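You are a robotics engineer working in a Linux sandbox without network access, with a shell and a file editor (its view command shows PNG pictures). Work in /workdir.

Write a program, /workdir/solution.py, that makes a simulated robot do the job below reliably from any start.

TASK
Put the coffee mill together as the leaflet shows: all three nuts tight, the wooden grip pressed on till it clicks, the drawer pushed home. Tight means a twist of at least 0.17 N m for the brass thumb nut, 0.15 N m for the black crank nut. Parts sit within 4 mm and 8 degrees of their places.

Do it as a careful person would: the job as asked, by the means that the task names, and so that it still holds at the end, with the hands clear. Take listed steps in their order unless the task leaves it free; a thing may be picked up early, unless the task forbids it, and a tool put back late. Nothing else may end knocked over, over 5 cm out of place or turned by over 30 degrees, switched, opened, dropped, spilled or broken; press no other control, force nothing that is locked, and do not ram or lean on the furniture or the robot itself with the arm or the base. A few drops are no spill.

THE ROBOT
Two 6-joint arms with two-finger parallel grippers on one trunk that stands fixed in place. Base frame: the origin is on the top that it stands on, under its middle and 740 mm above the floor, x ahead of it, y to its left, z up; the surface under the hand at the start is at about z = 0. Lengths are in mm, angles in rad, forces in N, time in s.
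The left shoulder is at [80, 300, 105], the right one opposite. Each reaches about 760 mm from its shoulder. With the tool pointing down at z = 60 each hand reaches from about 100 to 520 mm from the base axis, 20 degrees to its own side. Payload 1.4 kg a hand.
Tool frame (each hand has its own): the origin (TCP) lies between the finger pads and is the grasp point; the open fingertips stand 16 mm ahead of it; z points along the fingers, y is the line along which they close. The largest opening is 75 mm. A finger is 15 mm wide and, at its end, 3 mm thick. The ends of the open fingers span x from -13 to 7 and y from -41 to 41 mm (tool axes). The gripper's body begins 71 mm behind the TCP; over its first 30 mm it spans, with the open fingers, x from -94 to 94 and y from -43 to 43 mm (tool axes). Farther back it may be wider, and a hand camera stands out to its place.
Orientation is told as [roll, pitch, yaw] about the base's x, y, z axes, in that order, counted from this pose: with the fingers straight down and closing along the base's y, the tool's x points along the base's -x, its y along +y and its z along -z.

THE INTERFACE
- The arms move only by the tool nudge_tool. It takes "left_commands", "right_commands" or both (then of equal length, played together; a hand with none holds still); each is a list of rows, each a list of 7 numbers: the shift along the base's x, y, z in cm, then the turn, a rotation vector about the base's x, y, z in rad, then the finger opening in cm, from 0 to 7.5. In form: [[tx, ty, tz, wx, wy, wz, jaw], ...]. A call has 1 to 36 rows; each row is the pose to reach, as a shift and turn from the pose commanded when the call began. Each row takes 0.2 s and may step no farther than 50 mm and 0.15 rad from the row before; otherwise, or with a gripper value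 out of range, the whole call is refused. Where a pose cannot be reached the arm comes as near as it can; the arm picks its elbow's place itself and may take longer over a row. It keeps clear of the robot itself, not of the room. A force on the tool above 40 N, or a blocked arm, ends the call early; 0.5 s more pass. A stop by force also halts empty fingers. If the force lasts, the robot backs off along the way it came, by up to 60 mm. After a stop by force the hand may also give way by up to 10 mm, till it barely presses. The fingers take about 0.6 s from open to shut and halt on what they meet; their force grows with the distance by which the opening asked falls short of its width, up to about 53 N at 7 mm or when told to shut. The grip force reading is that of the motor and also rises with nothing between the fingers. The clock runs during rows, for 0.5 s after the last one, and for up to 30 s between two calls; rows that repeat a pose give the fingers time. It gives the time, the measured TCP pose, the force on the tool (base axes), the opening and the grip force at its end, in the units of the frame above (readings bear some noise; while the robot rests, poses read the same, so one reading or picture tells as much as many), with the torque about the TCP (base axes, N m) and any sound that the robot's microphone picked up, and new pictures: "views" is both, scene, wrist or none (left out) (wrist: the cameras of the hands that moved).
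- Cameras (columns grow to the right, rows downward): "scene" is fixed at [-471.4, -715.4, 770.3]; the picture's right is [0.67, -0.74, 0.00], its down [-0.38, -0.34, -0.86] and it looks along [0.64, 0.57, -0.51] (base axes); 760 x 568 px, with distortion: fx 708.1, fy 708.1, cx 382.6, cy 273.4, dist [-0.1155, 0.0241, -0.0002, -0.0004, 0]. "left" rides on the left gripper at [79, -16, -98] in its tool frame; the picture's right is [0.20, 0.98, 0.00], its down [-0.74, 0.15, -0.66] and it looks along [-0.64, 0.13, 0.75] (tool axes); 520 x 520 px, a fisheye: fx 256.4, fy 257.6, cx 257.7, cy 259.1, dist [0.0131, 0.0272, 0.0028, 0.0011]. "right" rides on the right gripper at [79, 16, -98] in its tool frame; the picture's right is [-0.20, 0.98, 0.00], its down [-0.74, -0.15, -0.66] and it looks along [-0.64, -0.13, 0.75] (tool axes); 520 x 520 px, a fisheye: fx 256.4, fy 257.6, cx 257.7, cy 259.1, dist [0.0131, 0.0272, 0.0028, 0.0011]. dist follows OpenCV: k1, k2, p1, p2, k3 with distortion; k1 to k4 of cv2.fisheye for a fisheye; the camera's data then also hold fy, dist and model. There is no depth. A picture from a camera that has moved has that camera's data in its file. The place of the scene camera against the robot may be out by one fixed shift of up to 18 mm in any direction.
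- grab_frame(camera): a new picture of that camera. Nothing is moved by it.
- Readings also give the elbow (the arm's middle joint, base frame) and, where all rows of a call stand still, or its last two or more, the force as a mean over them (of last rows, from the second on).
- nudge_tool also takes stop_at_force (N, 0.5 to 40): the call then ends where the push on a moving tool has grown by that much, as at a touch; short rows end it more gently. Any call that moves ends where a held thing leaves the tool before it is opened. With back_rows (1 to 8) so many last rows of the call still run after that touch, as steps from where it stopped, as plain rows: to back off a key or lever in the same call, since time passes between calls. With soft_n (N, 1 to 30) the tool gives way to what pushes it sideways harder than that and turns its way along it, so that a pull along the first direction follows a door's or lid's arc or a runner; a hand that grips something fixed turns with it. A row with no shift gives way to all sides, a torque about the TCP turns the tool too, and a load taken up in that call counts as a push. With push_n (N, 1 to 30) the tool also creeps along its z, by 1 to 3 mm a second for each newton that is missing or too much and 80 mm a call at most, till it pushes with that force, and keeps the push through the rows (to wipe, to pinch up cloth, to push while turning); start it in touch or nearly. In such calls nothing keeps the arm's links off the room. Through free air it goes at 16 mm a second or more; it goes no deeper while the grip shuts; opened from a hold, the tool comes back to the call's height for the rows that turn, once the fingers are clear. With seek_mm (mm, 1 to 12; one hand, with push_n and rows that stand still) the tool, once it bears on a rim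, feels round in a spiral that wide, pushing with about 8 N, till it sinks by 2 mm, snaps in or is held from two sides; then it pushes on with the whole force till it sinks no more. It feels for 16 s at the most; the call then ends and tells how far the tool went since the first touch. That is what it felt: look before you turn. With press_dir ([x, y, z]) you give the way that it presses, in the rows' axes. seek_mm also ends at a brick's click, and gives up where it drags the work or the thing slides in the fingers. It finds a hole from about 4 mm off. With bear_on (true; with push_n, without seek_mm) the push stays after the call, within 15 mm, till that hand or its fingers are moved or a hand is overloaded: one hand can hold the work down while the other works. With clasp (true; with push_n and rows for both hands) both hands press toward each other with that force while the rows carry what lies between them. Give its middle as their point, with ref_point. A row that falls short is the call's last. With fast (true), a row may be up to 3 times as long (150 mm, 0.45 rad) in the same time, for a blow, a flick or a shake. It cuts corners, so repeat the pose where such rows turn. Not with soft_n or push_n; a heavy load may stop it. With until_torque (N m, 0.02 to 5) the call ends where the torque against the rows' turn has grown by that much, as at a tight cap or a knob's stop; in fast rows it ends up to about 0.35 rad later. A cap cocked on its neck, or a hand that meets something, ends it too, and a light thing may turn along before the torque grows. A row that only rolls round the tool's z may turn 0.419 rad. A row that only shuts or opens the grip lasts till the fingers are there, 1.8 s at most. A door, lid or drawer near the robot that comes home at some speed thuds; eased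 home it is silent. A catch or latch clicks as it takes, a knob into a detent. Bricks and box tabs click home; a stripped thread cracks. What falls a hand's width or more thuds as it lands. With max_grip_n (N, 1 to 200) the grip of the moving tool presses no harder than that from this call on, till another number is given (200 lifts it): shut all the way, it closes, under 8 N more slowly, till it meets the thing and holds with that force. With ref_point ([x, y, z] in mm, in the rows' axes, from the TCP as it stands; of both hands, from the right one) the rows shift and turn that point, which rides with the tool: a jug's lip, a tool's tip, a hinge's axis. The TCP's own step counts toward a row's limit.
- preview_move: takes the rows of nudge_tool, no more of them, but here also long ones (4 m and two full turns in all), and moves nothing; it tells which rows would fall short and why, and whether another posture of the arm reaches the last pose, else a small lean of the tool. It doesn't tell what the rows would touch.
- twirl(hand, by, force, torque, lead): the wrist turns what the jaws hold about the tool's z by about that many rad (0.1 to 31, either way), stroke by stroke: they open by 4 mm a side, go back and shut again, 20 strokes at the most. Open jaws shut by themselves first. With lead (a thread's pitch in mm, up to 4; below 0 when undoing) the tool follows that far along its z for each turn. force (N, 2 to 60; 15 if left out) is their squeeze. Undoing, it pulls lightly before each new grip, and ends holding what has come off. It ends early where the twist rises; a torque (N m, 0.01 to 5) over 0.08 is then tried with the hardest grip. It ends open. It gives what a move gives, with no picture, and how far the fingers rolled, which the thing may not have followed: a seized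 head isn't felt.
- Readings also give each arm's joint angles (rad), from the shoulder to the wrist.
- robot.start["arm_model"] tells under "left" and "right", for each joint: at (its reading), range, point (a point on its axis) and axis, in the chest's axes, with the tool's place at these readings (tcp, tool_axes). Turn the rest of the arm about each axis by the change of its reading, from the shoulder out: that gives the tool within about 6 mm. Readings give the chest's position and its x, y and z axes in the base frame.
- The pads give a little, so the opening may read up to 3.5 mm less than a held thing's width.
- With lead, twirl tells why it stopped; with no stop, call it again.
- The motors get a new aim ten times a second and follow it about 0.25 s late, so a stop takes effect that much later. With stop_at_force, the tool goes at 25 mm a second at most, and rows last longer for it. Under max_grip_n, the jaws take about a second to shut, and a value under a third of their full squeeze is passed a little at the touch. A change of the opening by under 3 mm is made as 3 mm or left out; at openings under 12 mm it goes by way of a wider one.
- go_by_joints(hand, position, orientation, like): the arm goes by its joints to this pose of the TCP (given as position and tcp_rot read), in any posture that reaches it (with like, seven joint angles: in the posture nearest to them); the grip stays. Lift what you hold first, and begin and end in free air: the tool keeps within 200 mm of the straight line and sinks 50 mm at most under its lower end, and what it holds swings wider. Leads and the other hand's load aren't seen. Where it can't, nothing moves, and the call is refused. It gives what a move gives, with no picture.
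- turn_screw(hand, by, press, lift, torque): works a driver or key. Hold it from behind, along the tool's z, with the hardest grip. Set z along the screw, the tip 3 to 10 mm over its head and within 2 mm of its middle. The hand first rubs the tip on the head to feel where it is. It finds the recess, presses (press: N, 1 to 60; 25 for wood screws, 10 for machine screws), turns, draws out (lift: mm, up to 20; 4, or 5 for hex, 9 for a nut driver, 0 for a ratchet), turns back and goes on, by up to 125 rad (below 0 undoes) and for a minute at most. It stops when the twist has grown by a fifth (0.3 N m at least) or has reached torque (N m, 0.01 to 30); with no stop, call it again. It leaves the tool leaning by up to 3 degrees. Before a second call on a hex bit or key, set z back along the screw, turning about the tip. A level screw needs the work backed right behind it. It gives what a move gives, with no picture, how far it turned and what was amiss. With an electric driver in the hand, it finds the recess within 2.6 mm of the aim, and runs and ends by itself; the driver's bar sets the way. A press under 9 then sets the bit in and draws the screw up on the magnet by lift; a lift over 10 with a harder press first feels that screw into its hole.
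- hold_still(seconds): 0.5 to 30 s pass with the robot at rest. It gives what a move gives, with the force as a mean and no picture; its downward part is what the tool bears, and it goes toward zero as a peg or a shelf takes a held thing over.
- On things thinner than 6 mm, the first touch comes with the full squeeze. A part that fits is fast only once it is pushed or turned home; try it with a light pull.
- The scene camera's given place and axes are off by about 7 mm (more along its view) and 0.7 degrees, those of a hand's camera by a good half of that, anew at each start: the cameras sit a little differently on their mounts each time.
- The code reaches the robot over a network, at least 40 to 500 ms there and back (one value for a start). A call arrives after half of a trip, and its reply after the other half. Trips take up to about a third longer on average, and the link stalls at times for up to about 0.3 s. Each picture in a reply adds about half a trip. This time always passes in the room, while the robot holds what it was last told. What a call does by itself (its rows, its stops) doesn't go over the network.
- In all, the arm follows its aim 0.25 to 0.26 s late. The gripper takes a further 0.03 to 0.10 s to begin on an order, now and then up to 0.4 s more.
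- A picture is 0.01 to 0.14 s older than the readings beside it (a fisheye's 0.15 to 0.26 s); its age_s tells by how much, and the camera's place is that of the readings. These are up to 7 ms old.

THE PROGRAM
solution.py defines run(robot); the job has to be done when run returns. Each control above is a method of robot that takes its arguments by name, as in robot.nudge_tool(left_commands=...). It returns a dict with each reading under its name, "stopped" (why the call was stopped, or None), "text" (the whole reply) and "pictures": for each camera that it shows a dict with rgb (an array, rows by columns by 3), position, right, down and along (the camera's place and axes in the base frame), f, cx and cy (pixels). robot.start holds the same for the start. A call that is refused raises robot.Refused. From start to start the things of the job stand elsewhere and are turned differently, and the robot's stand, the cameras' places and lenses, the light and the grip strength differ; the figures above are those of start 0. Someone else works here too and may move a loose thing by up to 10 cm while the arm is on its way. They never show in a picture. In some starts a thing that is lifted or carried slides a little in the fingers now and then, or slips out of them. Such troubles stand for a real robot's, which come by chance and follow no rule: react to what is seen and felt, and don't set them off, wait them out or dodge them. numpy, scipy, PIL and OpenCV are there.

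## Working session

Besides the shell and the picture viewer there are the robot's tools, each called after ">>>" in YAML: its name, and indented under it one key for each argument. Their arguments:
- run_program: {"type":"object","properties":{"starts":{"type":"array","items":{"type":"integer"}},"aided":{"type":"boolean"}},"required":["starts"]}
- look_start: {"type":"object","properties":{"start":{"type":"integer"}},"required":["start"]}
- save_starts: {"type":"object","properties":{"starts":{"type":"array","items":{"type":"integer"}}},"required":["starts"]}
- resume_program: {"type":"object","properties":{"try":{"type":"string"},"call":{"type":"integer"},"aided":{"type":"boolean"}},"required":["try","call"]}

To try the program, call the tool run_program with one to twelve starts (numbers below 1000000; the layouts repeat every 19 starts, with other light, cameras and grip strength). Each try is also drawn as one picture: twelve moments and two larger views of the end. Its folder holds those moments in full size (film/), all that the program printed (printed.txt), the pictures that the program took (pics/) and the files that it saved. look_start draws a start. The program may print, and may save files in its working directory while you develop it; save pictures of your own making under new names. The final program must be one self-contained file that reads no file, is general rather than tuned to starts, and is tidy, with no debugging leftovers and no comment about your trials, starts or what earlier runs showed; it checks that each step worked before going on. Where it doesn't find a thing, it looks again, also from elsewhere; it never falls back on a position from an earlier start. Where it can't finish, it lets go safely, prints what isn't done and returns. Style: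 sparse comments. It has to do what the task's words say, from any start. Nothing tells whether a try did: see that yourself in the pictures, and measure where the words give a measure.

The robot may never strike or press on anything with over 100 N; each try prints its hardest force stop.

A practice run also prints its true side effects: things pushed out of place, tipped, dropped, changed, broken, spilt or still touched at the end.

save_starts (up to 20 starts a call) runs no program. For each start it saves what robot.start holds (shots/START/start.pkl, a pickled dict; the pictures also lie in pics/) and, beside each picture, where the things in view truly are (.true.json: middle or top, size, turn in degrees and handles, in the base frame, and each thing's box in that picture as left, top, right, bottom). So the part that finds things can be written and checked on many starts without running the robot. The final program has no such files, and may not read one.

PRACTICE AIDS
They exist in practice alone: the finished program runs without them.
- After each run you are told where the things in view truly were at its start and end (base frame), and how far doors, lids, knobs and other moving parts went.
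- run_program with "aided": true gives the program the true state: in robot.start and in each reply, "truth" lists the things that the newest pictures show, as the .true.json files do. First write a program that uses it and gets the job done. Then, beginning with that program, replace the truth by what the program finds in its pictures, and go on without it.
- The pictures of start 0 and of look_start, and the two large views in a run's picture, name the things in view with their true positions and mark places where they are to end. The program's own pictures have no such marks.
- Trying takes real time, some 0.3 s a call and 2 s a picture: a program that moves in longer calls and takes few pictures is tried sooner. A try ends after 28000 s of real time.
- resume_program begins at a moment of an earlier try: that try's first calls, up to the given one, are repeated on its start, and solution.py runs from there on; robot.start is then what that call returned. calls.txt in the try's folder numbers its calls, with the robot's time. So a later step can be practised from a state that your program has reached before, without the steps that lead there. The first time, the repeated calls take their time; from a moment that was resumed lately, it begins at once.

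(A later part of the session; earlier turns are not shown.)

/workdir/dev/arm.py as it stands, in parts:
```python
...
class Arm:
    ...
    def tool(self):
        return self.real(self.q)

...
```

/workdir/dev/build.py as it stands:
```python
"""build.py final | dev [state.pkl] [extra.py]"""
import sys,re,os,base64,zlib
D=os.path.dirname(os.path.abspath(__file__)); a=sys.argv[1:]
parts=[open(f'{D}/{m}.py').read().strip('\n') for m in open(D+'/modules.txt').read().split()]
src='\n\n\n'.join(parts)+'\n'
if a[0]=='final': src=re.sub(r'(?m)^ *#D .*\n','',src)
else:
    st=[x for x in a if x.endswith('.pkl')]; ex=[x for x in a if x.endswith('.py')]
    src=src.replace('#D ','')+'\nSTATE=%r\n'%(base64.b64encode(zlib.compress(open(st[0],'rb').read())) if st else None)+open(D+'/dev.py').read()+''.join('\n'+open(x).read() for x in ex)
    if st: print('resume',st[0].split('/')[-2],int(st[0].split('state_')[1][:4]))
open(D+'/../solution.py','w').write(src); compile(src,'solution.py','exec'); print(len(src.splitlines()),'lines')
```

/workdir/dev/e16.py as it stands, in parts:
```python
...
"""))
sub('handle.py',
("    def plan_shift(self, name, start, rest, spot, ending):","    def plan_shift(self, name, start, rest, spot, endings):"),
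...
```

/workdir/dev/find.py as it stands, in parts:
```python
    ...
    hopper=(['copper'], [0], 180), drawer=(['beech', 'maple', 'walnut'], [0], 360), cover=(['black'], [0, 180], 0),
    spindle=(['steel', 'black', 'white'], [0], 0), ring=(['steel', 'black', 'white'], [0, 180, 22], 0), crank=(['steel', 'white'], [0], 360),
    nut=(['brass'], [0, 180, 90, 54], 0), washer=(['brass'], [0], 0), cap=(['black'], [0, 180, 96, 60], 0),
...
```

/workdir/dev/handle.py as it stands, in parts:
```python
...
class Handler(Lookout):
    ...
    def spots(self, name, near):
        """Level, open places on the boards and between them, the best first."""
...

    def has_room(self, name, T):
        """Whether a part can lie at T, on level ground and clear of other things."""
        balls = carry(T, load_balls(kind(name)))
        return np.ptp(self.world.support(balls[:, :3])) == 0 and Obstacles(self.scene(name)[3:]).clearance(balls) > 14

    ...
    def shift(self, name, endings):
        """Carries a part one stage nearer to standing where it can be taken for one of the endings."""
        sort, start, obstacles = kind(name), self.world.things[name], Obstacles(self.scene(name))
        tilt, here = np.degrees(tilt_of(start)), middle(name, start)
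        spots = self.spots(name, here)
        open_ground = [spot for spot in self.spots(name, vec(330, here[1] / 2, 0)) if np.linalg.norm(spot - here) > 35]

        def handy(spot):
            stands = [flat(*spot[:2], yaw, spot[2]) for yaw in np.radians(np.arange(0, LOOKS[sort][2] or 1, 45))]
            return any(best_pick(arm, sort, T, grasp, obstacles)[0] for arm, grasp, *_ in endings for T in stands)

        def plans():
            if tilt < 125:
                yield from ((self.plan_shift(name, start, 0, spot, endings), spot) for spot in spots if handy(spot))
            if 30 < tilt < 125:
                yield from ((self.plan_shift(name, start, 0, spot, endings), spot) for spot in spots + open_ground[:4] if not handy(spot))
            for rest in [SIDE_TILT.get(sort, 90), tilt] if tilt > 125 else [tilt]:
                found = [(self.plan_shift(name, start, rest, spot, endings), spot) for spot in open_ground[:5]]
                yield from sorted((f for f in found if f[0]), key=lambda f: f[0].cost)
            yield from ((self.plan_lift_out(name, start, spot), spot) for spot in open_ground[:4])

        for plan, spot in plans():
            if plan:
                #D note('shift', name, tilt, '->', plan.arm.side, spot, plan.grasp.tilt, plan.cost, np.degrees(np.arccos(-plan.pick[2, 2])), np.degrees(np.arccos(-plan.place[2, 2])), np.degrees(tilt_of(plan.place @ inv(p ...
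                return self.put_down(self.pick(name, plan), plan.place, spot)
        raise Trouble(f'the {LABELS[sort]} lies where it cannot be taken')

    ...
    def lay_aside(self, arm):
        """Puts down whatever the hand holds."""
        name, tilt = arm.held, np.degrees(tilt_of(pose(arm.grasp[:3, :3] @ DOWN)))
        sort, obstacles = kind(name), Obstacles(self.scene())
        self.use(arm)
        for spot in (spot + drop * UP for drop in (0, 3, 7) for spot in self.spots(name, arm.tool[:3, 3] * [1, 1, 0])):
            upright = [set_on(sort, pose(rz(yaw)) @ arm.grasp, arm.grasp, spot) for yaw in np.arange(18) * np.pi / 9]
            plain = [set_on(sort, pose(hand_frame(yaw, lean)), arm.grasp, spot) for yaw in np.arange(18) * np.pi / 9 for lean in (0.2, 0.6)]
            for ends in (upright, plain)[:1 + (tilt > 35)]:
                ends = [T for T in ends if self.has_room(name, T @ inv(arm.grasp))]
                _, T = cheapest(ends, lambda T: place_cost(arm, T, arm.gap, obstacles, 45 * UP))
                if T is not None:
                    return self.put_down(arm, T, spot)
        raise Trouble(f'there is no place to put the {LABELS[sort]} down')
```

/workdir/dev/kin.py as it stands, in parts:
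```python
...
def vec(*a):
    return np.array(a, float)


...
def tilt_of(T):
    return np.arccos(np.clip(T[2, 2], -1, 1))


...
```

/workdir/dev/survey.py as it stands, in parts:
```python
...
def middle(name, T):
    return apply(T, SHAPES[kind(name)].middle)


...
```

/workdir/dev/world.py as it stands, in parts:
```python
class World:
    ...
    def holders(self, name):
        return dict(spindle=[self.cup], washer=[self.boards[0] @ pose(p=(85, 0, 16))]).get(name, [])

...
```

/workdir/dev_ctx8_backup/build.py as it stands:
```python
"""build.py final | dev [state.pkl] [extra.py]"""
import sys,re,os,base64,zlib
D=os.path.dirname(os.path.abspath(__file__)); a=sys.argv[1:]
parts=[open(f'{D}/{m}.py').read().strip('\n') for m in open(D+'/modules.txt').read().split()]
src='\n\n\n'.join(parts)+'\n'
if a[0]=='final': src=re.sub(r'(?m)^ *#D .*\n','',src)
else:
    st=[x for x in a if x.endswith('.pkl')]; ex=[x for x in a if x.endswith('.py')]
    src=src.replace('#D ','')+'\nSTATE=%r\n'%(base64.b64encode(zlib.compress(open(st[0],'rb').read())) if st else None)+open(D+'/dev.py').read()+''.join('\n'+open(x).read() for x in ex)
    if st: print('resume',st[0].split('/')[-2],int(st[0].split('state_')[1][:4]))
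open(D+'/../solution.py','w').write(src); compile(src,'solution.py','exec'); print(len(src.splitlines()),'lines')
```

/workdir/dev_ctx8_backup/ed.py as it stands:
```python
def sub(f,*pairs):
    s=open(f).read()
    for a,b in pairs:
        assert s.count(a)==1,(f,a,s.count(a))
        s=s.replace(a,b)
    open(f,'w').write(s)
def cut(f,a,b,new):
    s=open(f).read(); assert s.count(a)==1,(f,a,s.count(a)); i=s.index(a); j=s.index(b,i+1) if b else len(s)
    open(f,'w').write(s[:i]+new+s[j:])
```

```bash
cd /workdir/dev; cat > e17.py <<'E'
from ed import *
sub('find.py',("spindle=(['steel', 'black', 'white'], [0], 0), ring=","spindle=(['steel', 'black', 'white'], [0, 97], 0), ring="))
sub('handle.py',
("        spots = self.spots(name, here)\n","        spots = self.stands(name, here)\n"),
("for spot in spots + open_ground[:4] if not handy(spot))","for spot in spots + self.stands(name, far)[:4] if not handy(spot))"),
("""        tilt, here = np.degrees(tilt_of(start)), middle(name, start)
""","""        tilt, here = np.degrees(tilt_of(start)), middle(name, start)
        far = vec(330, here[1] / 2, 0)
"""),
("self.spots(name, vec(330, here[1] / 2, 0))","self.spots(name, far)"),
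("    def has_room(self, name, T):\n","""    def stands(self, name, near):
        \"\"\"Places where a part can stand upright and be taken again.\"\"\"
        return [T[:3, 3] for T in self.world.holders(name)] or self.spots(name, near)

    def has_room(self, name, T):
"""),
("for spot in self.spots(name, arm.tool[:3, 3] * [1, 1, 0])):","for spot in self.stands(name, arm.tool[:3, 3] * [1, 1, 0])):"),
("                ends = [T for T in ends if self.has_room(name, T @ inv(arm.grasp))]\n","                ends = [T for T in ends if self.world.holders(name) or self.has_room(name, T @ inv(arm.grasp))]\n"))
E
python e17.py; sed -n 60,180p handle.py; ./py smoke.py 5 2>&1 | tail -8
```

```text
        self.go(arm, shifted(T, 45 * UP))
        T = set_on(kind(name), T, arm.grasp, spot)
        arm.line(shifted(T, 8 * UP), 8)
        arm.slide(shifted(T, -0.7 * UP), 2, push=TOUCH, stop_at_force=13)
        #D note('put down', name, change(T, arm.tool), np.degrees(tilt_of(arm.part)))
        if arm.tool[2, 3] > T[2, 3] + 9:
            raise Trouble(f'something lies where the {LABELS[kind(name)]} was to be put down')
        self.world.set_down(name, arm.part)
        arm.release(5)
        arm.line(shifted(arm.tool, 45 * UP), 8)

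    def spots(self, name, near):
        """Level, open places on the boards and between them, the best first."""
        world, radius = self.world, min(SHAPES[kind(name)].radius, 40)
        grid = columns((150, world.boards[0][1, 3] - 90), (430, world.boards[1][1, 3] + 90), 15).reshape(-1, 3)
        grid[:, 2] = world.support(grid)
        around = grid[:, None] + (radius + 14) * np.array([rz(a)[:, 0] for a in np.arange(8) * np.pi / 4])
        grid = grid[np.ptp(world.support(around), axis=1) == 0]
        room = Obstacles(self.scene(name)).distances(grid + 12 * UP, slice(3, None)).min(0) - radius
        tall = Obstacles(world.bulk(name)).distances(grid + 70 * UP).min(0)
        cost = np.linalg.norm(grid - near, axis=1) / 200 + (55 / np.maximum(room, 1)) ** 2 + (90 / np.maximum(tall, 1)) ** 2
        found = []
        for k in np.argsort(cost):
            if room[k] > 18 and all(np.linalg.norm(grid[k] - spot) > 55 for spot in found):
                found.append(grid[k])
        return found[:14]

    def stands(self, name, near):
        """Places where a part can stand upright and be taken again."""
        return [T[:3, 3] for T in self.world.holders(name)] or self.spots(name, near)

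    def has_room(self, name, T):
        """Whether a part can lie at T, on level ground and clear of other things."""
        balls = carry(T, load_balls(kind(name)))
        return np.ptp(self.world.support(balls[:, :3])) == 0 and Obstacles(self.scene(name)[3:]).clearance(balls) > 14

    def plan_shift(self, name, start, rest, spot, endings):
        """A carry that leaves the part on the spot, resting at a tilt (degrees), handy for the next hand if it can."""
        sort, obstacles = kind(name), Obstacles(self.scene(name))
        righting = [(arm, grasp) for arm in self.arms for grasp in grasps(sort, (-50, 50), (11,))]

        def ends(grasp):
            level = grasp.tilt - np.sign(grasp.tilt) * rest
            tilts = {np.sign(level) * max(abs(level) - lean, 0) for lean in ((0, 7, 14) if abs(level) > 30 else (0,))}
            return [set_on(sort, pose(hand_frame(yaw, np.radians(tilt))), grasp.pose, spot)
                    for tilt in tilts if -52 < tilt < 56 for yaw in np.arange(18) * np.pi / 9]

        def cost(arm, T, grasp):
            place, part = place_cost(arm, T, grasp.width, obstacles, 45 * UP), T @ inv(grasp.pose)
            if place and (LOOKS[sort][2] or rest > 30):
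                picks = (best_pick(a, sort, part, g, obstacles)[0] for a, g, *_ in (endings if LOOKS[sort][2] else righting))
                place = self.has_room(name, part) and place + min([*filter(None, picks), 8])
            return place + ((np.degrees(tilt_of(part)) - rest) / 12) ** 2 if place else None

        choices = grasps(sort, range(-40, 51, 10) if LOOKS[sort][2] else range(-175, 180, 5), (8, 11))
        return plan_carry(self.arms, sort, start, choices, ends, cost, obstacles)

    def plan_lift_out(self, name, start, spot):
        sort, obstacles = kind(name), Obstacles(self.scene(name))

        def ends(grasp):
            return [set_on(sort, pose(rz(yaw)) @ start @ grasp.pose, grasp.pose, spot) for yaw in np.arange(12) * np.pi / 6]

        def cost(arm, T, grasp):
            return place_cost(arm, T, grasp.width, obstacles, 45 * UP) if self.has_room(name, T @ inv(grasp.pose)) else None

        return plan_carry(self.arms, sort, start, rough_grasps(sort, start), ends, cost, obstacles)

    def shift(self, name, endings):
        """Carries a part one stage nearer to standing where it can be taken for one of the endings."""
        sort, start, obstacles = kind(name), self.world.things[name], Obstacles(self.scene(name))
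        tilt, here = np.degrees(tilt_of(start)), middle(name, start)
        far = vec(330, here[1] / 2, 0)
        spots = self.stands(name, here)
        open_ground = [spot for spot in self.spots(name, far) if np.linalg.norm(spot - here) > 35]

        def handy(spot):
            stands = [flat(*spot[:2], yaw, spot[2]) for yaw in np.radians(np.arange(0, LOOKS[sort][2] or 1, 45))]
            return any(best_pick(arm, sort, T, grasp, obstacles)[0] for arm, grasp, *_ in endings for T in stands)

        def plans():
            if tilt < 125:
                yield from ((self.plan_shift(name, start, 0, spot, endings), spot) for spot in spots if handy(spot))
            if 30 < tilt < 125:
                yield from ((self.plan_shift(name, start, 0, spot, endings), spot) for spot in spots + self.stands(name, far)[:4] if not handy(spot))
            for rest in [SIDE_TILT.get(sort, 90), tilt] if tilt > 125 else [tilt]:
                found = [(self.plan_shift(name, start, rest, spot, endings), spot) for spot in open_ground[:5]]
                yield from sorted((f for f in found if f[0]), key=lambda f: f[0].cost)
            yield from ((self.plan_lift_out(name, start, spot), spot) for spot in open_ground[:4])

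        for plan, spot in plans():
            if plan:
                #D note('shift', name, tilt, '->', plan.arm.side, spot, plan.grasp.tilt, plan.cost, np.degrees(np.arccos(-plan.pick[2, 2])), np.degrees(np.arccos(-plan.place[2, 2])), np.degrees(tilt_of(plan.place @ inv(plan.grasp.pose))))
                return self.put_down(self.pick(name, plan), plan.place, spot)
        raise Trouble(f'the {LABELS[sort]} lies where it cannot be taken')

    def fetch(self, name, planner):
        """Takes a part up as planner(start) plans, once it lies so that there is such a plan."""
        for _ in range(7):
            plan = planner(self.locate(name))
            if plan:
                #D note('plan', name, plan.arm.side, plan.cost, np.degrees(np.arccos(-plan.pick[2, 2])), np.degrees(np.arccos(-plan.place[2, 2])), plan.grasp.pose[:3, 3])
                self.pick(name, plan)
                return plan
            endings = filter(None, (planner(None, [arm], [grasp]) for arm in self.arms for grasp in grasps(kind(name))))
            endings = sorted(endings, key=lambda plan: plan.cost)
            if not endings:
                raise Trouble(f'no hand can bring the {LABELS[kind(name)]} to its place')
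            self.shift(name, [plan for plan in endings[:8] if plan.cost < endings[0].cost + 4])
        raise Trouble(f'the {LABELS[kind(name)]} could not be stood up')

    def lay_aside(self, arm):
        """Puts down whatever the hand holds."""
        name, tilt = arm.held, np.degrees(tilt_of(pose(arm.grasp[:3, :3] @ DOWN)))
        sort, obstacles = kind(name), Obstacles(self.scene())
        self.use(arm)
        for spot in (spot + drop * UP for drop in (0, 3, 7) for spot in self.stands(name, arm.tool[:3, 3] * [1, 1, 0])):
            upright = [set_on(sort, pose(rz(yaw)) @ arm.grasp, arm.grasp, spot) for yaw in np.arange(18) * np.pi / 9]
            plain = [set_on(sort, pose(hand_frame(yaw, lean)), arm.grasp, spot) for yaw in np.arange(18) * np.pi / 9 for lean in (0.2, 0.6)]
            for ends in (upright, plain)[:1 + (tilt > 35)]:
                ends = [T for T in ends if self.world.holders(name) or self.has_room(name, T @ inv(arm.grasp))]
put_on ring ok 13 3s; put_on spindle ok 28 4s; put_on hopper ok 50 3s; screw_on_nut nut1 ok 83 9s; screw_on_nut nut2 ok 141 13s; put_on bush ok 164 6s; put_on cover ok 179 4s; put_on_crank ok 212 14s; put_on washer ok 226 2s; screw_on_cap ok 271 10s; press_on_grip ok 295 3s; point_crank ok 302 1s; close_drawer ok 326 7s; withdraw ok 328 0s; 
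```

```bash
cd /workdir/dev; python build.py dev
```

```text
2793 lines
```

>>> run_program:
  starts: [133,134,144,145,146,147,148,149,150,151]
  aided: true

```text
start 133: the program ran to its end; ended at 901 s after 223 calls; force stops 0; side effects: none; picture: runs/044_start133/film.png
truly, at the start (base frame, mm): coffee mill body middle [285.0, 27.0, 49.0], turned -85.0 degrees; ring burr middle [233.0, 148.0, 16.0], turned -113.0 degrees; burr spindle middle [230.0, 245.0, 64.0], turned -90.0 degrees; copper hopper middle [364.0, 158.0, 34.0], turned 176.0 degrees; spindle bush middle [307.0, -51.0, 9.0], turned 151.0 degrees; hopper cover middle [277.0, -160.0, 15.0], turned -90.0 degrees; mill crank middle [367.0, -205.0, 21.0], turned -109.0 degrees; brass washer middle [280.0, -295.0, 18.0], turned -90.0 degrees; grounds drawer middle [254.0, 322.0, 31.0], turned -90.0 degrees; brass thumb nut middle [236.0, -96.0, 18.0], turned -31.0 degrees; brass thumb nut middle [207.0, -142.0, 18.0], turned -16.0 degrees; black crank nut middle [270.0, -238.0, 20.0], turned 11.0 degrees; wooden crank grip middle [339.0, -302.0, 21.0], turned 52.0 degrees; burr board middle [280.0, 250.0, 17.0], turned -90.0 degrees; crank board middle [280.0, -210.0, 10.0], turned -90.0 degrees; red-striped towel middle [346.0, 471.0, 20.0], its own corners [[441.0, 548.0, 2.0], [374.0, 463.0, 1.0], [283.0, 393.0, 1.0], [299.0, 580.0, 1.0]], 24% lying open
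truly, at the end (base frame, mm): coffee mill body middle [284.0, 27.0, 49.0], turned -84.0 degrees; ring burr middle [285.0, 27.0, 92.0], turned -87.0 degrees; burr spindle middle [153.0, -57.0, 9.0], turned 177.0 degrees; copper hopper middle [364.0, 158.0, 34.0], turned 176.0 degrees; spindle bush middle [307.0, -51.0, 9.0], turned 151.0 degrees; hopper cover middle [277.0, -160.0, 15.0], turned -90.0 degrees; mill crank middle [367.0, -205.0, 21.0], turned -109.0 degrees; brass washer middle [280.0, -295.0, 18.0], turned -90.0 degrees; grounds drawer middle [254.0, 322.0, 31.0], turned -90.0 degrees; brass thumb nut middle [207.0, -142.0, 18.0], turned -16.0 degrees; black crank nut middle [270.0, -238.0, 20.0], turned 11.0 degrees; wooden crank grip middle [339.0, -302.0, 21.0], turned 52.0 degrees; red-striped towel middle [338.0, 471.0, 18.0], its own corners [[449.0, 541.0, 4.0], [373.0, 463.0, 1.0], [275.0, 386.0, 1.0], [296.0, 581.0, 2.0]], 26% lying open; table football ball middle [284.0, -437.0, 22.0], turned 106.0 degrees; small ball dish middle [284.0, -437.0, 10.0], turned -74.0 degrees; burr board middle [280.0, 250.0, 17.0], turned -90.0 degrees
Stopped because the spindle was not found. Not done: spindle, hopper, first thumb nut, second thumb nut, bush, cover, crank, washer, crank nut, wooden grip, pointing the crank, drawer
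223 calls; ['67 the spindle does not sit in its place', '71 the spindle lies where it cannot be taken', '117 the spindle was not found', '152 the spindle was not found', '186 the spindle was not found', '222 the spindle was not found']

start 134: the program ran to its end; ended at 575 s after 147 calls; force stops 0; side effects: none; picture: runs/044_start134/film.png
truly, at the start (base frame, mm): coffee mill body middle [248.0, 120.0, 49.0], turned -74.0 degrees; burr spindle middle [180.0, 345.0, 64.0], turned -90.0 degrees; copper hopper middle [292.0, 315.0, 34.0], turned -90.0 degrees; spindle bush middle [316.0, -40.0, 17.0], turned -104.0 degrees; hopper cover middle [227.0, -60.0, 15.0], turned -90.0 degrees; mill crank middle [111.0, -136.0, 18.0], turned -167.0 degrees; brass washer middle [230.0, -195.0, 18.0], turned -90.0 degrees; grounds drawer middle [204.0, 422.0, 31.0], turned -90.0 degrees; brass thumb nut middle [157.0, -54.0, 18.0], turned -154.0 degrees; brass thumb nut middle [82.0, 10.0, 10.0], turned 150.0 degrees; black crank nut middle [357.0, -138.0, 14.0], turned -85.0 degrees; wooden crank grip middle [151.0, -195.0, 21.0], turned 70.0 degrees; table football ball middle [324.0, -304.0, 22.0], turned 105.0 degrees; small ball dish middle [324.0, -304.0, 10.0], turned -75.0 degrees; burr board middle [230.0, 350.0, 17.0], turned -90.0 degrees; coffee mill leaflet middle [501.0, 45.0, 133.0], turned -95.0 degrees
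truly, at the end (base frame, mm): coffee mill body middle [248.0, 120.0, 49.0], turned -74.0 degrees; burr spindle middle [248.0, 120.0, 118.0], turned 174.0 degrees; copper hopper middle [247.0, 120.0, 110.0], turned 150.0 degrees; spindle bush middle [316.0, -40.0, 17.0], turned -104.0 degrees; hopper cover middle [227.0, -60.0, 15.0], turned -90.0 degrees; mill crank middle [111.0, -136.0, 18.0], turned -167.0 degrees; brass washer middle [230.0, -195.0, 18.0], turned -90.0 degrees; grounds drawer middle [204.0, 422.0, 31.0], turned -90.0 degrees; brass thumb nut middle [155.0, -54.0, 18.0], turned -154.0 degrees; brass thumb nut middle [360.0, 216.0, 13.0], turned 170.0 degrees; wooden crank grip middle [150.0, -195.0, 21.0], turned 70.0 degrees; red-striped towel middle [296.0, 571.0, 20.0], its own corners [[391.0, 648.0, 2.0], [324.0, 563.0, 1.0], [233.0, 493.0, 1.0], [249.0, 680.0, 1.0]], 24% lying open; burr board middle [230.0, 350.0, 17.0], turned -90.0 degrees; table football ball middle [324.0, -304.0, 22.0], turned 105.0 degrees; small ball dish middle [324.0, -304.0, 10.0], turned -75.0 degrees
Stopped because the fingers met something on their way to the thumb nut. Not done: first thumb nut, second thumb nut, bush, cover, crank, washer, crank nut, wooden grip, pointing the crank, drawer
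147 calls; ['110 the fingers met something on their way to the thumb nut', '117 the fingers met something on their way to the thumb nut', '124 the fingers met something on their way to the thumb nut', '131 the fingers met something on their way to the thumb nut', '138 the fingers met something on their way to the thumb nut', '145 the fingers met something on their way to the thumb nut']

start 144: the program ran to its end; ended at 1942 s after 644 calls; force stops 0; side effects: none; picture: runs/044_start144/film.png
truly, at the start (base frame, mm): coffee mill body middle [301.0, 63.0, 49.0], turned -176.0 degrees; ring burr middle [269.0, 184.0, 16.0], turned -27.0 degrees; burr spindle middle [230.0, 295.0, 64.0], turned -90.0 degrees; copper hopper middle [435.0, 304.0, 26.0], turned -118.0 degrees; spindle bush middle [323.0, -96.0, 17.0], turned 2.0 degrees; hopper cover middle [205.0, -70.0, 15.0], turned 37.0 degrees; mill crank middle [346.0, -177.0, 23.0], turned -90.0 degrees; brass washer middle [286.0, -245.0, 18.0], turned -90.0 degrees; grounds drawer middle [254.0, 372.0, 31.0], turned -90.0 degrees; brass thumb nut middle [282.0, -49.0, 18.0], turned 131.0 degrees; brass thumb nut middle [305.0, -174.0, 18.0], turned 33.0 degrees; black crank nut middle [384.0, -189.0, 20.0], turned 85.0 degrees; wooden crank grip middle [241.0, -255.0, 21.0], turned -92.0 degrees; table football ball middle [347.0, -358.0, 22.0], turned 117.0 degrees; small ball dish middle [347.0, -358.0, 10.0], turned -63.0 degrees; burr board middle [280.0, 300.0, 17.0], turned -90.0 degrees
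truly, at the end (base frame, mm): coffee mill body middle [301.0, 60.0, 49.0], turned -176.0 degrees; copper hopper middle [301.0, 61.0, 110.0], turned -131.0 degrees; hopper cover middle [301.0, 62.0, 143.0], turned 54.0 degrees; mill crank middle [258.0, 58.0, 164.0], turned -176.0 degrees; brass washer middle [299.0, 61.0, 163.0], turned -71.0 degrees; grounds drawer middle [298.0, 84.0, 35.0], turned -176.0 degrees; brass thumb nut middle [258.0, 9.0, 98.0], turned 145.0 degrees; brass thumb nut middle [344.0, 110.0, 98.0], turned 57.0 degrees; black crank nut middle [299.0, 61.0, 177.0], turned 97.0 degrees; wooden crank grip middle [215.0, 55.0, 178.0], turned -54.0 degrees; red-striped towel middle [346.0, 521.0, 20.0], its own corners [[441.0, 598.0, 2.0], [374.0, 513.0, 1.0], [283.0, 443.0, 1.0], [299.0, 630.0, 1.0]], 24% lying open; table football ball middle [347.0, -358.0, 22.0], turned 117.0 degrees; small ball dish middle [347.0, -358.0, 10.0], turned -63.0 degrees; burr board middle [281.0, 301.0, 17.0], turned -90.0 degrees; crank board middle [286.0, -160.0, 10.0], turned -90.0 degrees
Not done, because the drawer does not go home: drawer
644 calls; ['567 the fingers met something on their way to the drawer', '574 the fingers met something on their way to the drawer', '581 the fingers met something on their way to the drawer', '588 the fingers met something on their way to the drawer', '595 the fingers met something on their way to the drawer', '643 the drawer does not go home']

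start 145: the program ran to its end; ended at 2218 s after 730 calls; force stops 0; side effects: none; picture: runs/044_start145/film.png
truly, at the start (base frame, mm): coffee mill body middle [273.0, 174.0, 49.0], turned -96.0 degrees; ring burr middle [263.0, 319.0, 16.0], turned 77.0 degrees; burr spindle middle [230.0, 395.0, 64.0], turned -90.0 degrees; copper hopper middle [402.0, 308.0, 31.0], turned -87.0 degrees; spindle bush middle [207.0, 39.0, 17.0], turned 81.0 degrees; hopper cover middle [277.0, -10.0, 15.0], turned -90.0 degrees; mill crank middle [391.0, -78.0, 18.0], turned -17.0 degrees; brass washer middle [280.0, -145.0, 18.0], turned -90.0 degrees; grounds drawer middle [253.0, 472.0, 31.0], turned -90.0 degrees; brass thumb nut middle [259.0, -107.0, 18.0], turned -169.0 degrees; brass thumb nut middle [354.0, -17.0, 18.0], turned 91.0 degrees; black crank nut middle [215.0, -95.0, 20.0], turned -90.0 degrees; wooden crank grip middle [215.0, -150.0, 26.0], turned -90.0 degrees; table football ball middle [361.0, -262.0, 22.0], turned 104.0 degrees; small ball dish middle [361.0, -262.0, 10.0], turned -76.0 degrees; burr board middle [280.0, 400.0, 17.0], turned -90.0 degrees
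truly, at the end (base frame, mm): coffee mill body middle [291.0, 173.0, 49.0], turned -84.0 degrees; burr spindle middle [291.0, 172.0, 118.0], turned 90.0 degrees; copper hopper middle [291.0, 173.0, 110.0], turned -39.0 degrees; hopper cover middle [290.0, 172.0, 143.0], turned -57.0 degrees; mill crank middle [294.0, 129.0, 164.0], turned -85.0 degrees; brass washer middle [290.0, 171.0, 163.0], turned 7.0 degrees; grounds drawer middle [268.0, 169.0, 35.0], turned -84.0 degrees; brass thumb nut middle [239.0, 214.0, 98.0], turned -98.0 degrees; brass thumb nut middle [343.0, 131.0, 98.0], turned 117.0 degrees; black crank nut middle [290.0, 171.0, 177.0], turned -105.0 degrees; wooden crank grip middle [298.0, 86.0, 178.0], turned -9.0 degrees; burr board middle [280.0, 400.0, 17.0], turned -90.0 degrees; red-striped towel middle [346.0, 621.0, 19.0], its own corners [[441.0, 698.0, 2.0], [374.0, 613.0, 1.0], [283.0, 543.0, 1.0], [299.0, 730.0, 1.0]], 24% lying open; table football ball middle [361.0, -262.0, 22.0], turned 104.0 degrees; small ball dish middle [361.0, -262.0, 10.0], turned -76.0 degrees; teal t-shirt middle [107.0, -810.0, 32.0], its own corners (two of the hem, then the upper outer ends) [[-56.0, -788.0, 10.0], [4.0, -775.0, 58.0], [72.0, -748.0, 64.0], [6.0, -736.0, 29.0]], the middle of its top edge [92.0, -720.0, 60.0], 18% lying open
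730 calls; ['429 the crank nut is no longer where it was seen', '691 the drawer slipped out of the fingers']

start 146: the program ran to its end; ended at 2106 s after 706 calls; force stops 0; side effects: none; picture: runs/044_start146/film.png
truly, at the start (base frame, mm): coffee mill body middle [320.0, 124.0, 49.0], turned -89.0 degrees; ring burr middle [246.0, 270.0, 16.0], turned -14.0 degrees; burr spindle middle [280.0, 345.0, 64.0], turned -90.0 degrees; copper hopper middle [467.0, 243.0, 26.0], turned 92.0 degrees; spindle bush middle [315.0, -11.0, 17.0], turned 92.0 degrees; hopper cover middle [247.0, -9.0, 15.0], turned -71.0 degrees; mill crank middle [391.0, -69.0, 21.0], turned -138.0 degrees; brass washer middle [332.0, -194.0, 18.0], turned -89.0 degrees; grounds drawer middle [303.0, 422.0, 31.0], turned -90.0 degrees; brass thumb nut middle [426.0, -206.0, 18.0], turned 154.0 degrees; brass thumb nut middle [339.0, -152.0, 18.0], turned 75.0 degrees; black crank nut middle [211.0, -81.0, 14.0], turned -20.0 degrees; wooden crank grip middle [250.0, -203.0, 21.0], turned -26.0 degrees; table football ball middle [326.0, -319.0, 22.0], turned 72.0 degrees; small ball dish middle [326.0, -319.0, 10.0], turned -108.0 degrees; burr board middle [330.0, 350.0, 17.0], turned -90.0 degrees
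truly, at the end (base frame, mm): coffee mill body middle [320.0, 124.0, 49.0], turned -89.0 degrees; burr spindle middle [320.0, 123.0, 118.0], turned -92.0 degrees; copper hopper middle [320.0, 124.0, 110.0], turned 136.0 degrees; spindle bush middle [320.0, 123.0, 135.0], turned -14.0 degrees; hopper cover middle [320.0, 124.0, 143.0], turned -44.0 degrees; mill crank middle [322.0, 80.0, 164.0], turned -88.0 degrees; brass washer middle [320.0, 122.0, 163.0], turned 32.0 degrees; grounds drawer middle [296.0, 122.0, 35.0], turned -89.0 degrees; brass thumb nut middle [368.0, 78.0, 98.0], turned -175.0 degrees; brass thumb nut middle [272.0, 170.0, 98.0], turned 132.0 degrees; black crank nut middle [320.0, 122.0, 177.0], turned 52.0 degrees; wooden crank grip middle [324.0, 37.0, 177.0], turned -60.0 degrees; red-striped towel middle [396.0, 571.0, 20.0], its own corners [[491.0, 648.0, 2.0], [424.0, 563.0, 1.0], [333.0, 493.0, 1.0], [349.0, 680.0, 1.0]], 24% lying open; table football ball middle [326.0, -319.0, 22.0], turned 72.0 degrees; burr board middle [330.0, 350.0, 17.0], turned -90.0 degrees; small ball dish middle [326.0, -319.0, 10.0], turned -108.0 degrees
706 calls; ['426 the washer does not go down', '471 something lies where the crank nut was to be put down']

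start 147: the program ran to its end; ended at 1274 s after 390 calls; force stops 0; side effects: none; picture: runs/044_start147/film.png
truly, at the start (base frame, mm): coffee mill body middle [259.0, 75.0, 49.0], turned -84.0 degrees; burr spindle middle [234.0, 295.0, 64.0], turned -89.0 degrees; copper hopper middle [401.0, 228.0, 31.0], turned -88.0 degrees; spindle bush middle [375.0, -66.0, 17.0], turned -177.0 degrees; hopper cover middle [277.0, -110.0, 15.0], turned -90.0 degrees; mill crank middle [340.0, -177.0, 23.0], turned -90.0 degrees; brass washer middle [280.0, -245.0, 18.0], turned -90.0 degrees; grounds drawer middle [256.0, 373.0, 31.0], turned -89.0 degrees; brass thumb nut middle [218.0, -95.0, 18.0], turned 28.0 degrees; brass thumb nut middle [424.0, -175.0, 10.0], turned 26.0 degrees; black crank nut middle [130.0, -197.0, 12.0], turned 100.0 degrees; wooden crank grip middle [143.0, -283.0, 13.0], turned 137.0 degrees; table football ball middle [392.0, -347.0, 22.0], turned 60.0 degrees; small ball dish middle [392.0, -347.0, 10.0], turned -120.0 degrees; burr board middle [284.0, 301.0, 17.0], turned -89.0 degrees; crank board middle [280.0, -160.0, 10.0], turned -90.0 degrees
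truly, at the end (base frame, mm): coffee mill body middle [258.0, 74.0, 49.0], turned -84.0 degrees; ring burr middle [258.0, 75.0, 92.0], turned -59.0 degrees; burr spindle middle [258.0, 74.0, 118.0], turned -156.0 degrees; copper hopper middle [258.0, 75.0, 110.0], turned 140.0 degrees; spindle bush middle [375.0, -66.0, 17.0], turned -177.0 degrees; hopper cover middle [277.0, -110.0, 15.0], turned -90.0 degrees; mill crank middle [340.0, -177.0, 23.0], turned -90.0 degrees; brass washer middle [280.0, -245.0, 18.0], turned -90.0 degrees; grounds drawer middle [256.0, 373.0, 31.0], turned -89.0 degrees; brass thumb nut middle [310.0, 32.0, 98.0], turned 56.0 degrees; brass thumb nut middle [418.0, 301.0, 12.0], turned 169.0 degrees; black crank nut middle [130.0, -197.0, 12.0], turned 100.0 degrees; wooden crank grip middle [143.0, -283.0, 13.0], turned 137.0 degrees; red-striped towel middle [346.0, 521.0, 20.0], its own corners [[441.0, 598.0, 2.0], [374.0, 513.0, 1.0], [283.0, 443.0, 1.0], [299.0, 630.0, 1.0]], 24% lying open; table football ball middle [392.0, -347.0, 22.0], turned 60.0 degrees; small ball dish middle [392.0, -347.0, 10.0], turned -120.0 degrees
Stopped because the fingers met something on their way to the thumb nut. Not done: second thumb nut, bush, cover, crank, washer, crank nut, wooden grip, pointing the crank, drawer
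390 calls; ['222 the fingers missed the thumb nut', '270 the thumb nut does not sit in its place', '340 the thumb nut does not go down', '367 the fingers met something on their way to the thumb nut', '374 the fingers met something on their way to the thumb nut', '381 the fingers met something on their way to the thumb nut', '388 the fingers met something on their way to the thumb nut']

start 148: the program ran to its end; ended at 2114 s after 716 calls; force stops 0; side effects: none; picture: runs/044_start148/film.png
truly, at the start (base frame, mm): coffee mill body middle [350.0, 15.0, 49.0], turned 82.0 degrees; ring burr middle [289.0, 190.0, 16.0], turned 101.0 degrees; burr spindle middle [280.0, 245.0, 64.0], turned -90.0 degrees; copper hopper middle [469.0, 188.0, 26.0], turned 87.0 degrees; spindle bush middle [438.0, -147.0, 11.0], turned 83.0 degrees; hopper cover middle [325.0, -212.0, 15.0], turned -179.0 degrees; mill crank middle [390.0, -227.0, 23.0], turned -90.0 degrees; brass washer middle [330.0, -295.0, 18.0], turned -90.0 degrees; grounds drawer middle [278.0, 322.0, 31.0], turned -91.0 degrees; brass thumb nut middle [285.0, -129.0, 18.0], turned 8.0 degrees; brass thumb nut middle [331.0, -123.0, 18.0], turned -37.0 degrees; black crank nut middle [183.0, -175.0, 12.0], turned 61.0 degrees; wooden crank grip middle [265.0, -300.0, 26.0], turned -90.0 degrees; burr board middle [330.0, 250.0, 17.0], turned -90.0 degrees; crank board middle [330.0, -210.0, 10.0], turned -90.0 degrees; table football ball middle [465.0, -407.0, 22.0], turned 100.0 degrees
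truly, at the end (base frame, mm): coffee mill body middle [342.0, 17.0, 49.0], turned 77.0 degrees; copper hopper middle [343.0, 17.0, 110.0], turned 122.0 degrees; spindle bush middle [343.0, 18.0, 135.0], turned -28.0 degrees; hopper cover middle [344.0, 17.0, 143.0], turned -150.0 degrees; mill crank middle [351.0, 60.0, 164.0], turned 79.0 degrees; brass washer middle [344.0, 19.0, 163.0], turned -95.0 degrees; brass thumb nut middle [377.0, -39.0, 98.0], turned 27.0 degrees; brass thumb nut middle [307.0, 73.0, 98.0], turned -31.0 degrees; black crank nut middle [344.0, 19.0, 177.0], turned 11.0 degrees; wooden crank grip middle [360.0, 102.0, 177.0], turned -84.0 degrees; red-striped towel middle [396.0, 471.0, 20.0], its own corners [[491.0, 548.0, 2.0], [424.0, 463.0, 1.0], [333.0, 393.0, 1.0], [349.0, 580.0, 1.0]], 24% lying open; table football ball middle [465.0, -407.0, 22.0], turned 100.0 degrees; small ball dish middle [465.0, -407.0, 10.0], turned -80.0 degrees; burr board middle [330.0, 250.0, 17.0], turned -90.0 degrees; crank board middle [330.0, -210.0, 10.0], turned -90.0 degrees
716 calls; ['599 the mill is no longer where it was seen', '658 the fingers met something on their way to the drawer']

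start 149: the program ran to its end; ended at 1036 s after 254 calls; force stops 0; side effects: none; picture: runs/044_start149/film.png
truly, at the start (base frame, mm): coffee mill body middle [260.0, 120.0, 49.0], turned -90.0 degrees; ring burr middle [204.0, 277.0, 16.0], turned 94.0 degrees; burr spindle middle [235.0, 350.0, 64.0], turned -91.0 degrees; copper hopper middle [359.0, 280.0, 34.0], turned -135.0 degrees; spindle bush middle [361.0, -16.0, 17.0], turned -171.0 degrees; hopper cover middle [277.0, -60.0, 15.0], turned -90.0 degrees; mill crank middle [325.0, -171.0, 23.0], turned -83.0 degrees; brass washer middle [280.0, -195.0, 18.0], turned -90.0 degrees; grounds drawer middle [260.0, 427.0, 31.0], turned -91.0 degrees; brass thumb nut middle [163.0, -53.0, 12.0], turned 87.0 degrees; brass thumb nut middle [257.0, 6.0, 18.0], turned 151.0 degrees; black crank nut middle [275.0, -151.0, 20.0], turned -27.0 degrees; wooden crank grip middle [146.0, 66.0, 13.0], turned -47.0 degrees; table football ball middle [347.0, -291.0, 22.0], turned 89.0 degrees; small ball dish middle [347.0, -291.0, 10.0], turned -91.0 degrees; burr board middle [285.0, 354.0, 17.0], turned -91.0 degrees
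truly, at the end (base frame, mm): coffee mill body middle [260.0, 120.0, 49.0], turned -90.0 degrees; ring burr middle [261.0, 119.0, 92.0], turned 112.0 degrees; burr spindle middle [259.0, 120.0, 118.0], turned -167.0 degrees; copper hopper middle [259.0, 119.0, 110.0], turned 135.0 degrees; spindle bush middle [361.0, -15.0, 17.0], turned -171.0 degrees; hopper cover middle [276.0, -59.0, 15.0], turned -91.0 degrees; mill crank middle [325.0, -170.0, 23.0], turned -83.0 degrees; brass washer middle [280.0, -194.0, 18.0], turned -90.0 degrees; grounds drawer middle [260.0, 427.0, 31.0], turned -91.0 degrees; brass thumb nut middle [132.0, -50.0, 10.0], turned 157.0 degrees; brass thumb nut middle [307.0, 72.0, 98.0], turned 165.0 degrees; black crank nut middle [275.0, -150.0, 20.0], turned -27.0 degrees; wooden crank grip middle [146.0, 66.0, 13.0], turned -47.0 degrees; red-striped towel middle [346.0, 571.0, 20.0], its own corners [[441.0, 648.0, 2.0], [374.0, 563.0, 1.0], [283.0, 493.0, 1.0], [299.0, 680.0, 1.0]], 24% lying open; burr board middle [285.0, 354.0, 17.0], turned -91.0 degrees; table football ball middle [347.0, -291.0, 22.0], turned 89.0 degrees
Stopped because the fingers met something on their way to the thumb nut. Not done: second thumb nut, bush, cover, crank, washer, crank nut, wooden grip, pointing the crank, drawer
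254 calls; ['213 the thumb nut slipped out of the fingers', '221 the fingers met something on their way to the thumb nut', '228 the fingers met something on their way to the thumb nut', '236 the fingers met something on their way to the thumb nut', '244 the fingers met something on their way to the thumb nut', '252 the fingers met something on their way to the thumb nut']

start 150: the program ran to its end; ended at 2369 s after 747 calls; force stops 0; side effects: none; picture: runs/044_start150/film.png
truly, at the start (base frame, mm): coffee mill body middle [230.0, 70.0, 49.0], turned 131.0 degrees; burr spindle middle [246.0, 299.0, 64.0], turned -91.0 degrees; copper hopper middle [357.0, 266.0, 34.0], turned -91.0 degrees; spindle bush middle [364.0, -88.0, 17.0], turned 178.0 degrees; hopper cover middle [277.0, -110.0, 15.0], turned -90.0 degrees; mill crank middle [340.0, -177.0, 23.0], turned -90.0 degrees; brass washer middle [280.0, -245.0, 18.0], turned -90.0 degrees; grounds drawer middle [271.0, 375.0, 31.0], turned -91.0 degrees; brass thumb nut middle [220.0, -102.0, 18.0], turned 83.0 degrees; brass thumb nut middle [379.0, -172.0, 18.0], turned -155.0 degrees; black crank nut middle [215.0, -195.0, 20.0], turned -90.0 degrees; wooden crank grip middle [156.0, -269.0, 13.0], turned -156.0 degrees; burr board middle [296.0, 303.0, 17.0], turned -91.0 degrees; table football ball middle [275.0, -352.0, 22.0], turned 115.0 degrees; small ball dish middle [275.0, -352.0, 10.0], turned -65.0 degrees; coffee mill leaflet middle [556.0, 181.0, 133.0], turned -90.0 degrees
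truly, at the end (base frame, mm): coffee mill body middle [231.0, 70.0, 49.0], turned 131.0 degrees; copper hopper middle [230.0, 70.0, 110.0], turned 176.0 degrees; hopper cover middle [230.0, 70.0, 143.0], turned -61.0 degrees; mill crank middle [202.0, 104.0, 163.0], turned 130.0 degrees; grounds drawer middle [248.0, 87.0, 35.0], turned 131.0 degrees; brass thumb nut middle [164.0, 75.0, 98.0], turned 126.0 degrees; brass thumb nut middle [297.0, 66.0, 98.0], turned 63.0 degrees; black crank nut middle [229.0, 72.0, 174.0], turned -179.0 degrees; wooden crank grip middle [174.0, 137.0, 177.0], turned -28.0 degrees; red-striped towel middle [346.0, 521.0, 20.0], its own corners [[441.0, 598.0, 2.0], [374.0, 513.0, 1.0], [283.0, 443.0, 1.0], [299.0, 630.0, 1.0]], 24% lying open; table football ball middle [275.0, -352.0, 22.0], turned 115.0 degrees; small ball dish middle [275.0, -352.0, 10.0], turned -65.0 degrees; burr board middle [296.0, 303.0, 17.0], turned -91.0 degrees; crank board middle [280.0, -160.0, 10.0], turned -90.0 degrees
747 calls; ['206 the thumb nut slipped out of the fingers']

start 151: the program ran to its end; ended at 2432 s after 769 calls; force stops 0; side effects: none; picture: runs/044_start151/film.png
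truly, at the start (base frame, mm): coffee mill body middle [280.0, 136.0, 49.0], turned 10.0 degrees; ring burr middle [309.0, 265.0, 16.0], turned 5.0 degrees; burr spindle middle [280.0, 345.0, 64.0], turned -90.0 degrees; copper hopper middle [392.0, 315.0, 34.0], turned -90.0 degrees; spindle bush middle [294.0, -178.0, 17.0], turned 172.0 degrees; hopper cover middle [420.0, -20.0, 15.0], turned -44.0 degrees; mill crank middle [370.0, -102.0, 21.0], turned 15.0 degrees; brass washer middle [332.0, -200.0, 18.0], turned -90.0 degrees; grounds drawer middle [304.0, 422.0, 31.0], turned -90.0 degrees; brass thumb nut middle [339.0, -152.0, 18.0], turned 83.0 degrees; brass thumb nut middle [233.0, -60.0, 18.0], turned 1.0 degrees; wooden crank grip middle [247.0, -195.0, 21.0], turned 1.0 degrees; table football ball middle [375.0, -326.0, 22.0], turned 115.0 degrees; small ball dish middle [375.0, -326.0, 10.0], turned -65.0 degrees; burr board middle [330.0, 350.0, 17.0], turned -90.0 degrees; crank board middle [332.0, -115.0, 10.0], turned -90.0 degrees
truly, at the end (base frame, mm): coffee mill body middle [280.0, 136.0, 49.0], turned 10.0 degrees; copper hopper middle [280.0, 137.0, 110.0], turned -125.0 degrees; hopper cover middle [280.0, 137.0, 143.0], turned -40.0 degrees; mill crank middle [323.0, 143.0, 164.0], turned 8.0 degrees; brass washer middle [282.0, 137.0, 163.0], turned -67.0 degrees; grounds drawer middle [283.0, 113.0, 35.0], turned 10.0 degrees; brass thumb nut middle [242.0, 82.0, 98.0], turned 138.0 degrees; brass thumb nut middle [319.0, 191.0, 98.0], turned 21.0 degrees; black crank nut middle [282.0, 137.0, 177.0], turned -39.0 degrees; wooden crank grip middle [366.0, 149.0, 177.0], turned 60.0 degrees; red-striped towel middle [396.0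, 571.0, 20.0], its own corners [[491.0, 648.0, 2.0], [424.0, 563.0, 1.0], [333.0, 493.0, 1.0], [349.0, 680.0, 1.0]], 24% lying open; burr board middle [330.0, 350.0, 17.0], turned -90.0 degrees; table football ball middle [375.0, -326.0, 22.0], turned 115.0 degrees; small ball dish middle [375.0, -326.0, 10.0], turned -65.0 degrees
769 calls; ['367 the bush does not go down', '495 the washer does not go down', '694 the right hand was stopped: stopped in row 5 (right hand): t']
```

```bash
cd /workdir/dev; ./st 044; ./lg 044_start133 200 38 80 | grep -v checkpoint | head -50
```

```text
133 sv:22 ring:15 spindle:186h1T6
134 sv:22 ring:15 spindle:16 hopper:26 nut1:68T6
144 sv:22 ring:16 spindle:16 hopper:25 nut1:96 nut2:116 bush:46h8 cover:18 crank:20 washer:13 cap:138h1 wooden:28 pointing:8 drawer:82T6
145 sv:22 ring:15 spindle:16 hopper:24 nut1:114h5 nut2:110h2 bush:63h12 cover:26h2 crank:21 washer:14 cap:180h8T1 wooden:33h1 pointing:8 drawer:84T1
146 sv:22 ring:16 spindle:17 hopper:45h9 nut1:114 nut2:95 bush:28 cover:16 crank:24 washer:84h18T1 cap:153T1 wooden:33 pointing:8 drawer:51h3
147 sv:23 ring:16 spindle:17 hopper:25 nut1:168T1 nut2:141h16T6
148 sv:22 ring:16 spindle:18 hopper:21 nut1:99h2 nut2:141h1 bush:36 cover:20 crank:20 washer:27h4 cap:170 wooden:46T1 pointing:8 drawer:72h1T1
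149 sv:22 ring:15 spindle:19 hopper:53h13 nut1:95 nut2:50T6
150 sv:22 ring:15h1 spindle:20h1 hopper:29 nut1:111 nut2:122T1 bush:26 cover:16 crank:23 washer:26h3 cap:199 wooden:90h14 pointing:14 drawer:34h1
151 sv:22 ring:15 spindle:19 hopper:28 nut1:115h1 nut2:111 bush:93h1T1 cover:17 crank:22 washer:82h18T1 cap:158 wooden:46T1 pointing:7 drawer:34h1
[39] locate spindle [(0.40 2 1) (0.40 2 1) (0.38 1.80 0) (0.37 1.70 0)]
[39] plan spindle left 1.64 19.36 20 [-1.81 0. 71.6 ]
[43] gripped spindle 9 9.80 [ 0.97 0.21 -0.34][-0.1 -0. 0. ]
[43] in hand [ 1.4 -0.48 -0.2 ][0.5 0.1 0.4] 0.24
[45] at mill 0.63
[46] watch right [-120.31 -179.25 0.37] [ 0.5 -0.51 -0.7 ]
[46] cross [0.45 0.42] [-1.34 0.4 2.73][-0.1 -0.7 0.2] 3.07
[48] at [-0.66 23.77 24.35] 5.68 [-1.20 2.30 -3.50] [([282 46 144] [87 201] -157 10)]
[49] at [-1.24 24.25 27.63] 5.65 [-1.20 3.80 -3.80] [([281 47 147] [90 205] -157 10)]
[51] at [-2.09 19.27 23.61] 5.22 [-1.30 1.80 -2.60] [([281 42 144] [87 201] -158 11)]
[52] at [-3.45 21.19 26.2 ] 5.36 [-2.40 2.50 -3.60] [([278 45 146] [89 203] -158 12)]
[53] at [-8.16 21.34 18.4 ] 5.24 [0.10 3.20 8.50] [([274 45 139] [81 196] -157 14)]
[54] peck 9 [0. 0.] [ 2.72 -1.53 9.78] None
[56] cross [0.21 0.21] [-2.94 -0.31 -1.4 ][ 0. -0.3 0. ] 0.03
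[56] at [ 3.44 -8.15 10.22] 0.96 [0.60 -0.80 4.50] [([277 34 135] [81 189] -155 36)]
[56] HELD UP
[57] peck 9 [-1.12 2.5 ] [-3.22 4.55 4.14] None
[58] sink 4.14 2.30 None
[59] sink 2.30 1.37 None
[60] at [-3.21 0.55 0.8 ] 0.83 [2.90 -2.80 5.20] [([271 43 127] [75 180] -154 41)]
[63] check spindle 0.27 [-0.54 -0.33 -4.98] 4.48 [([271 37 106] [77 136] -148 74)]
[65] check spindle 0.14 [ 0.73 -0.34 2.68] 4.19 [([271 37 106] [77 136] -148 74)]
[67] check spindle 0.11 [ 0.22 -0.13 -0.39] 2.06 [([271 37 106] [77 136] -148 74)]
[67] guesses spindle [-2.63 -2.97 -3.17 -3.48 -3.56 -3.7 ]
[67] TROUBLE the spindle does not sit in its place
[70] locate spindle [(0.25 0.60 2) (0.18 -0.20 92) (0.16 -0.40 10) (0.15 -0.50 95)]
[71] locate spindle [(0.37 1.30 6) (0.37 1.30 6) (0.37 1.20 6) (0.35 1.10 6)]
[71] TROUBLE the spindle lies where it cannot be taken
[74] locate spindle [(0.42 2.30 84) (0.41 2.30 80) (0.38 2 84) (0.23 0.30 90)]
[74] shift spindle 84.13 -> left [150. -45.2 0. ] None 15.63 25.78 25.78 84.13
[78] gripped spindle 9 58.02 [2.65 7.77 0.48][ 2.3 -1.2 -1.8]
[78] in hand [ 4.66 -7.34 5. ][-1.5 -3.2 -8.7] -7.36
```

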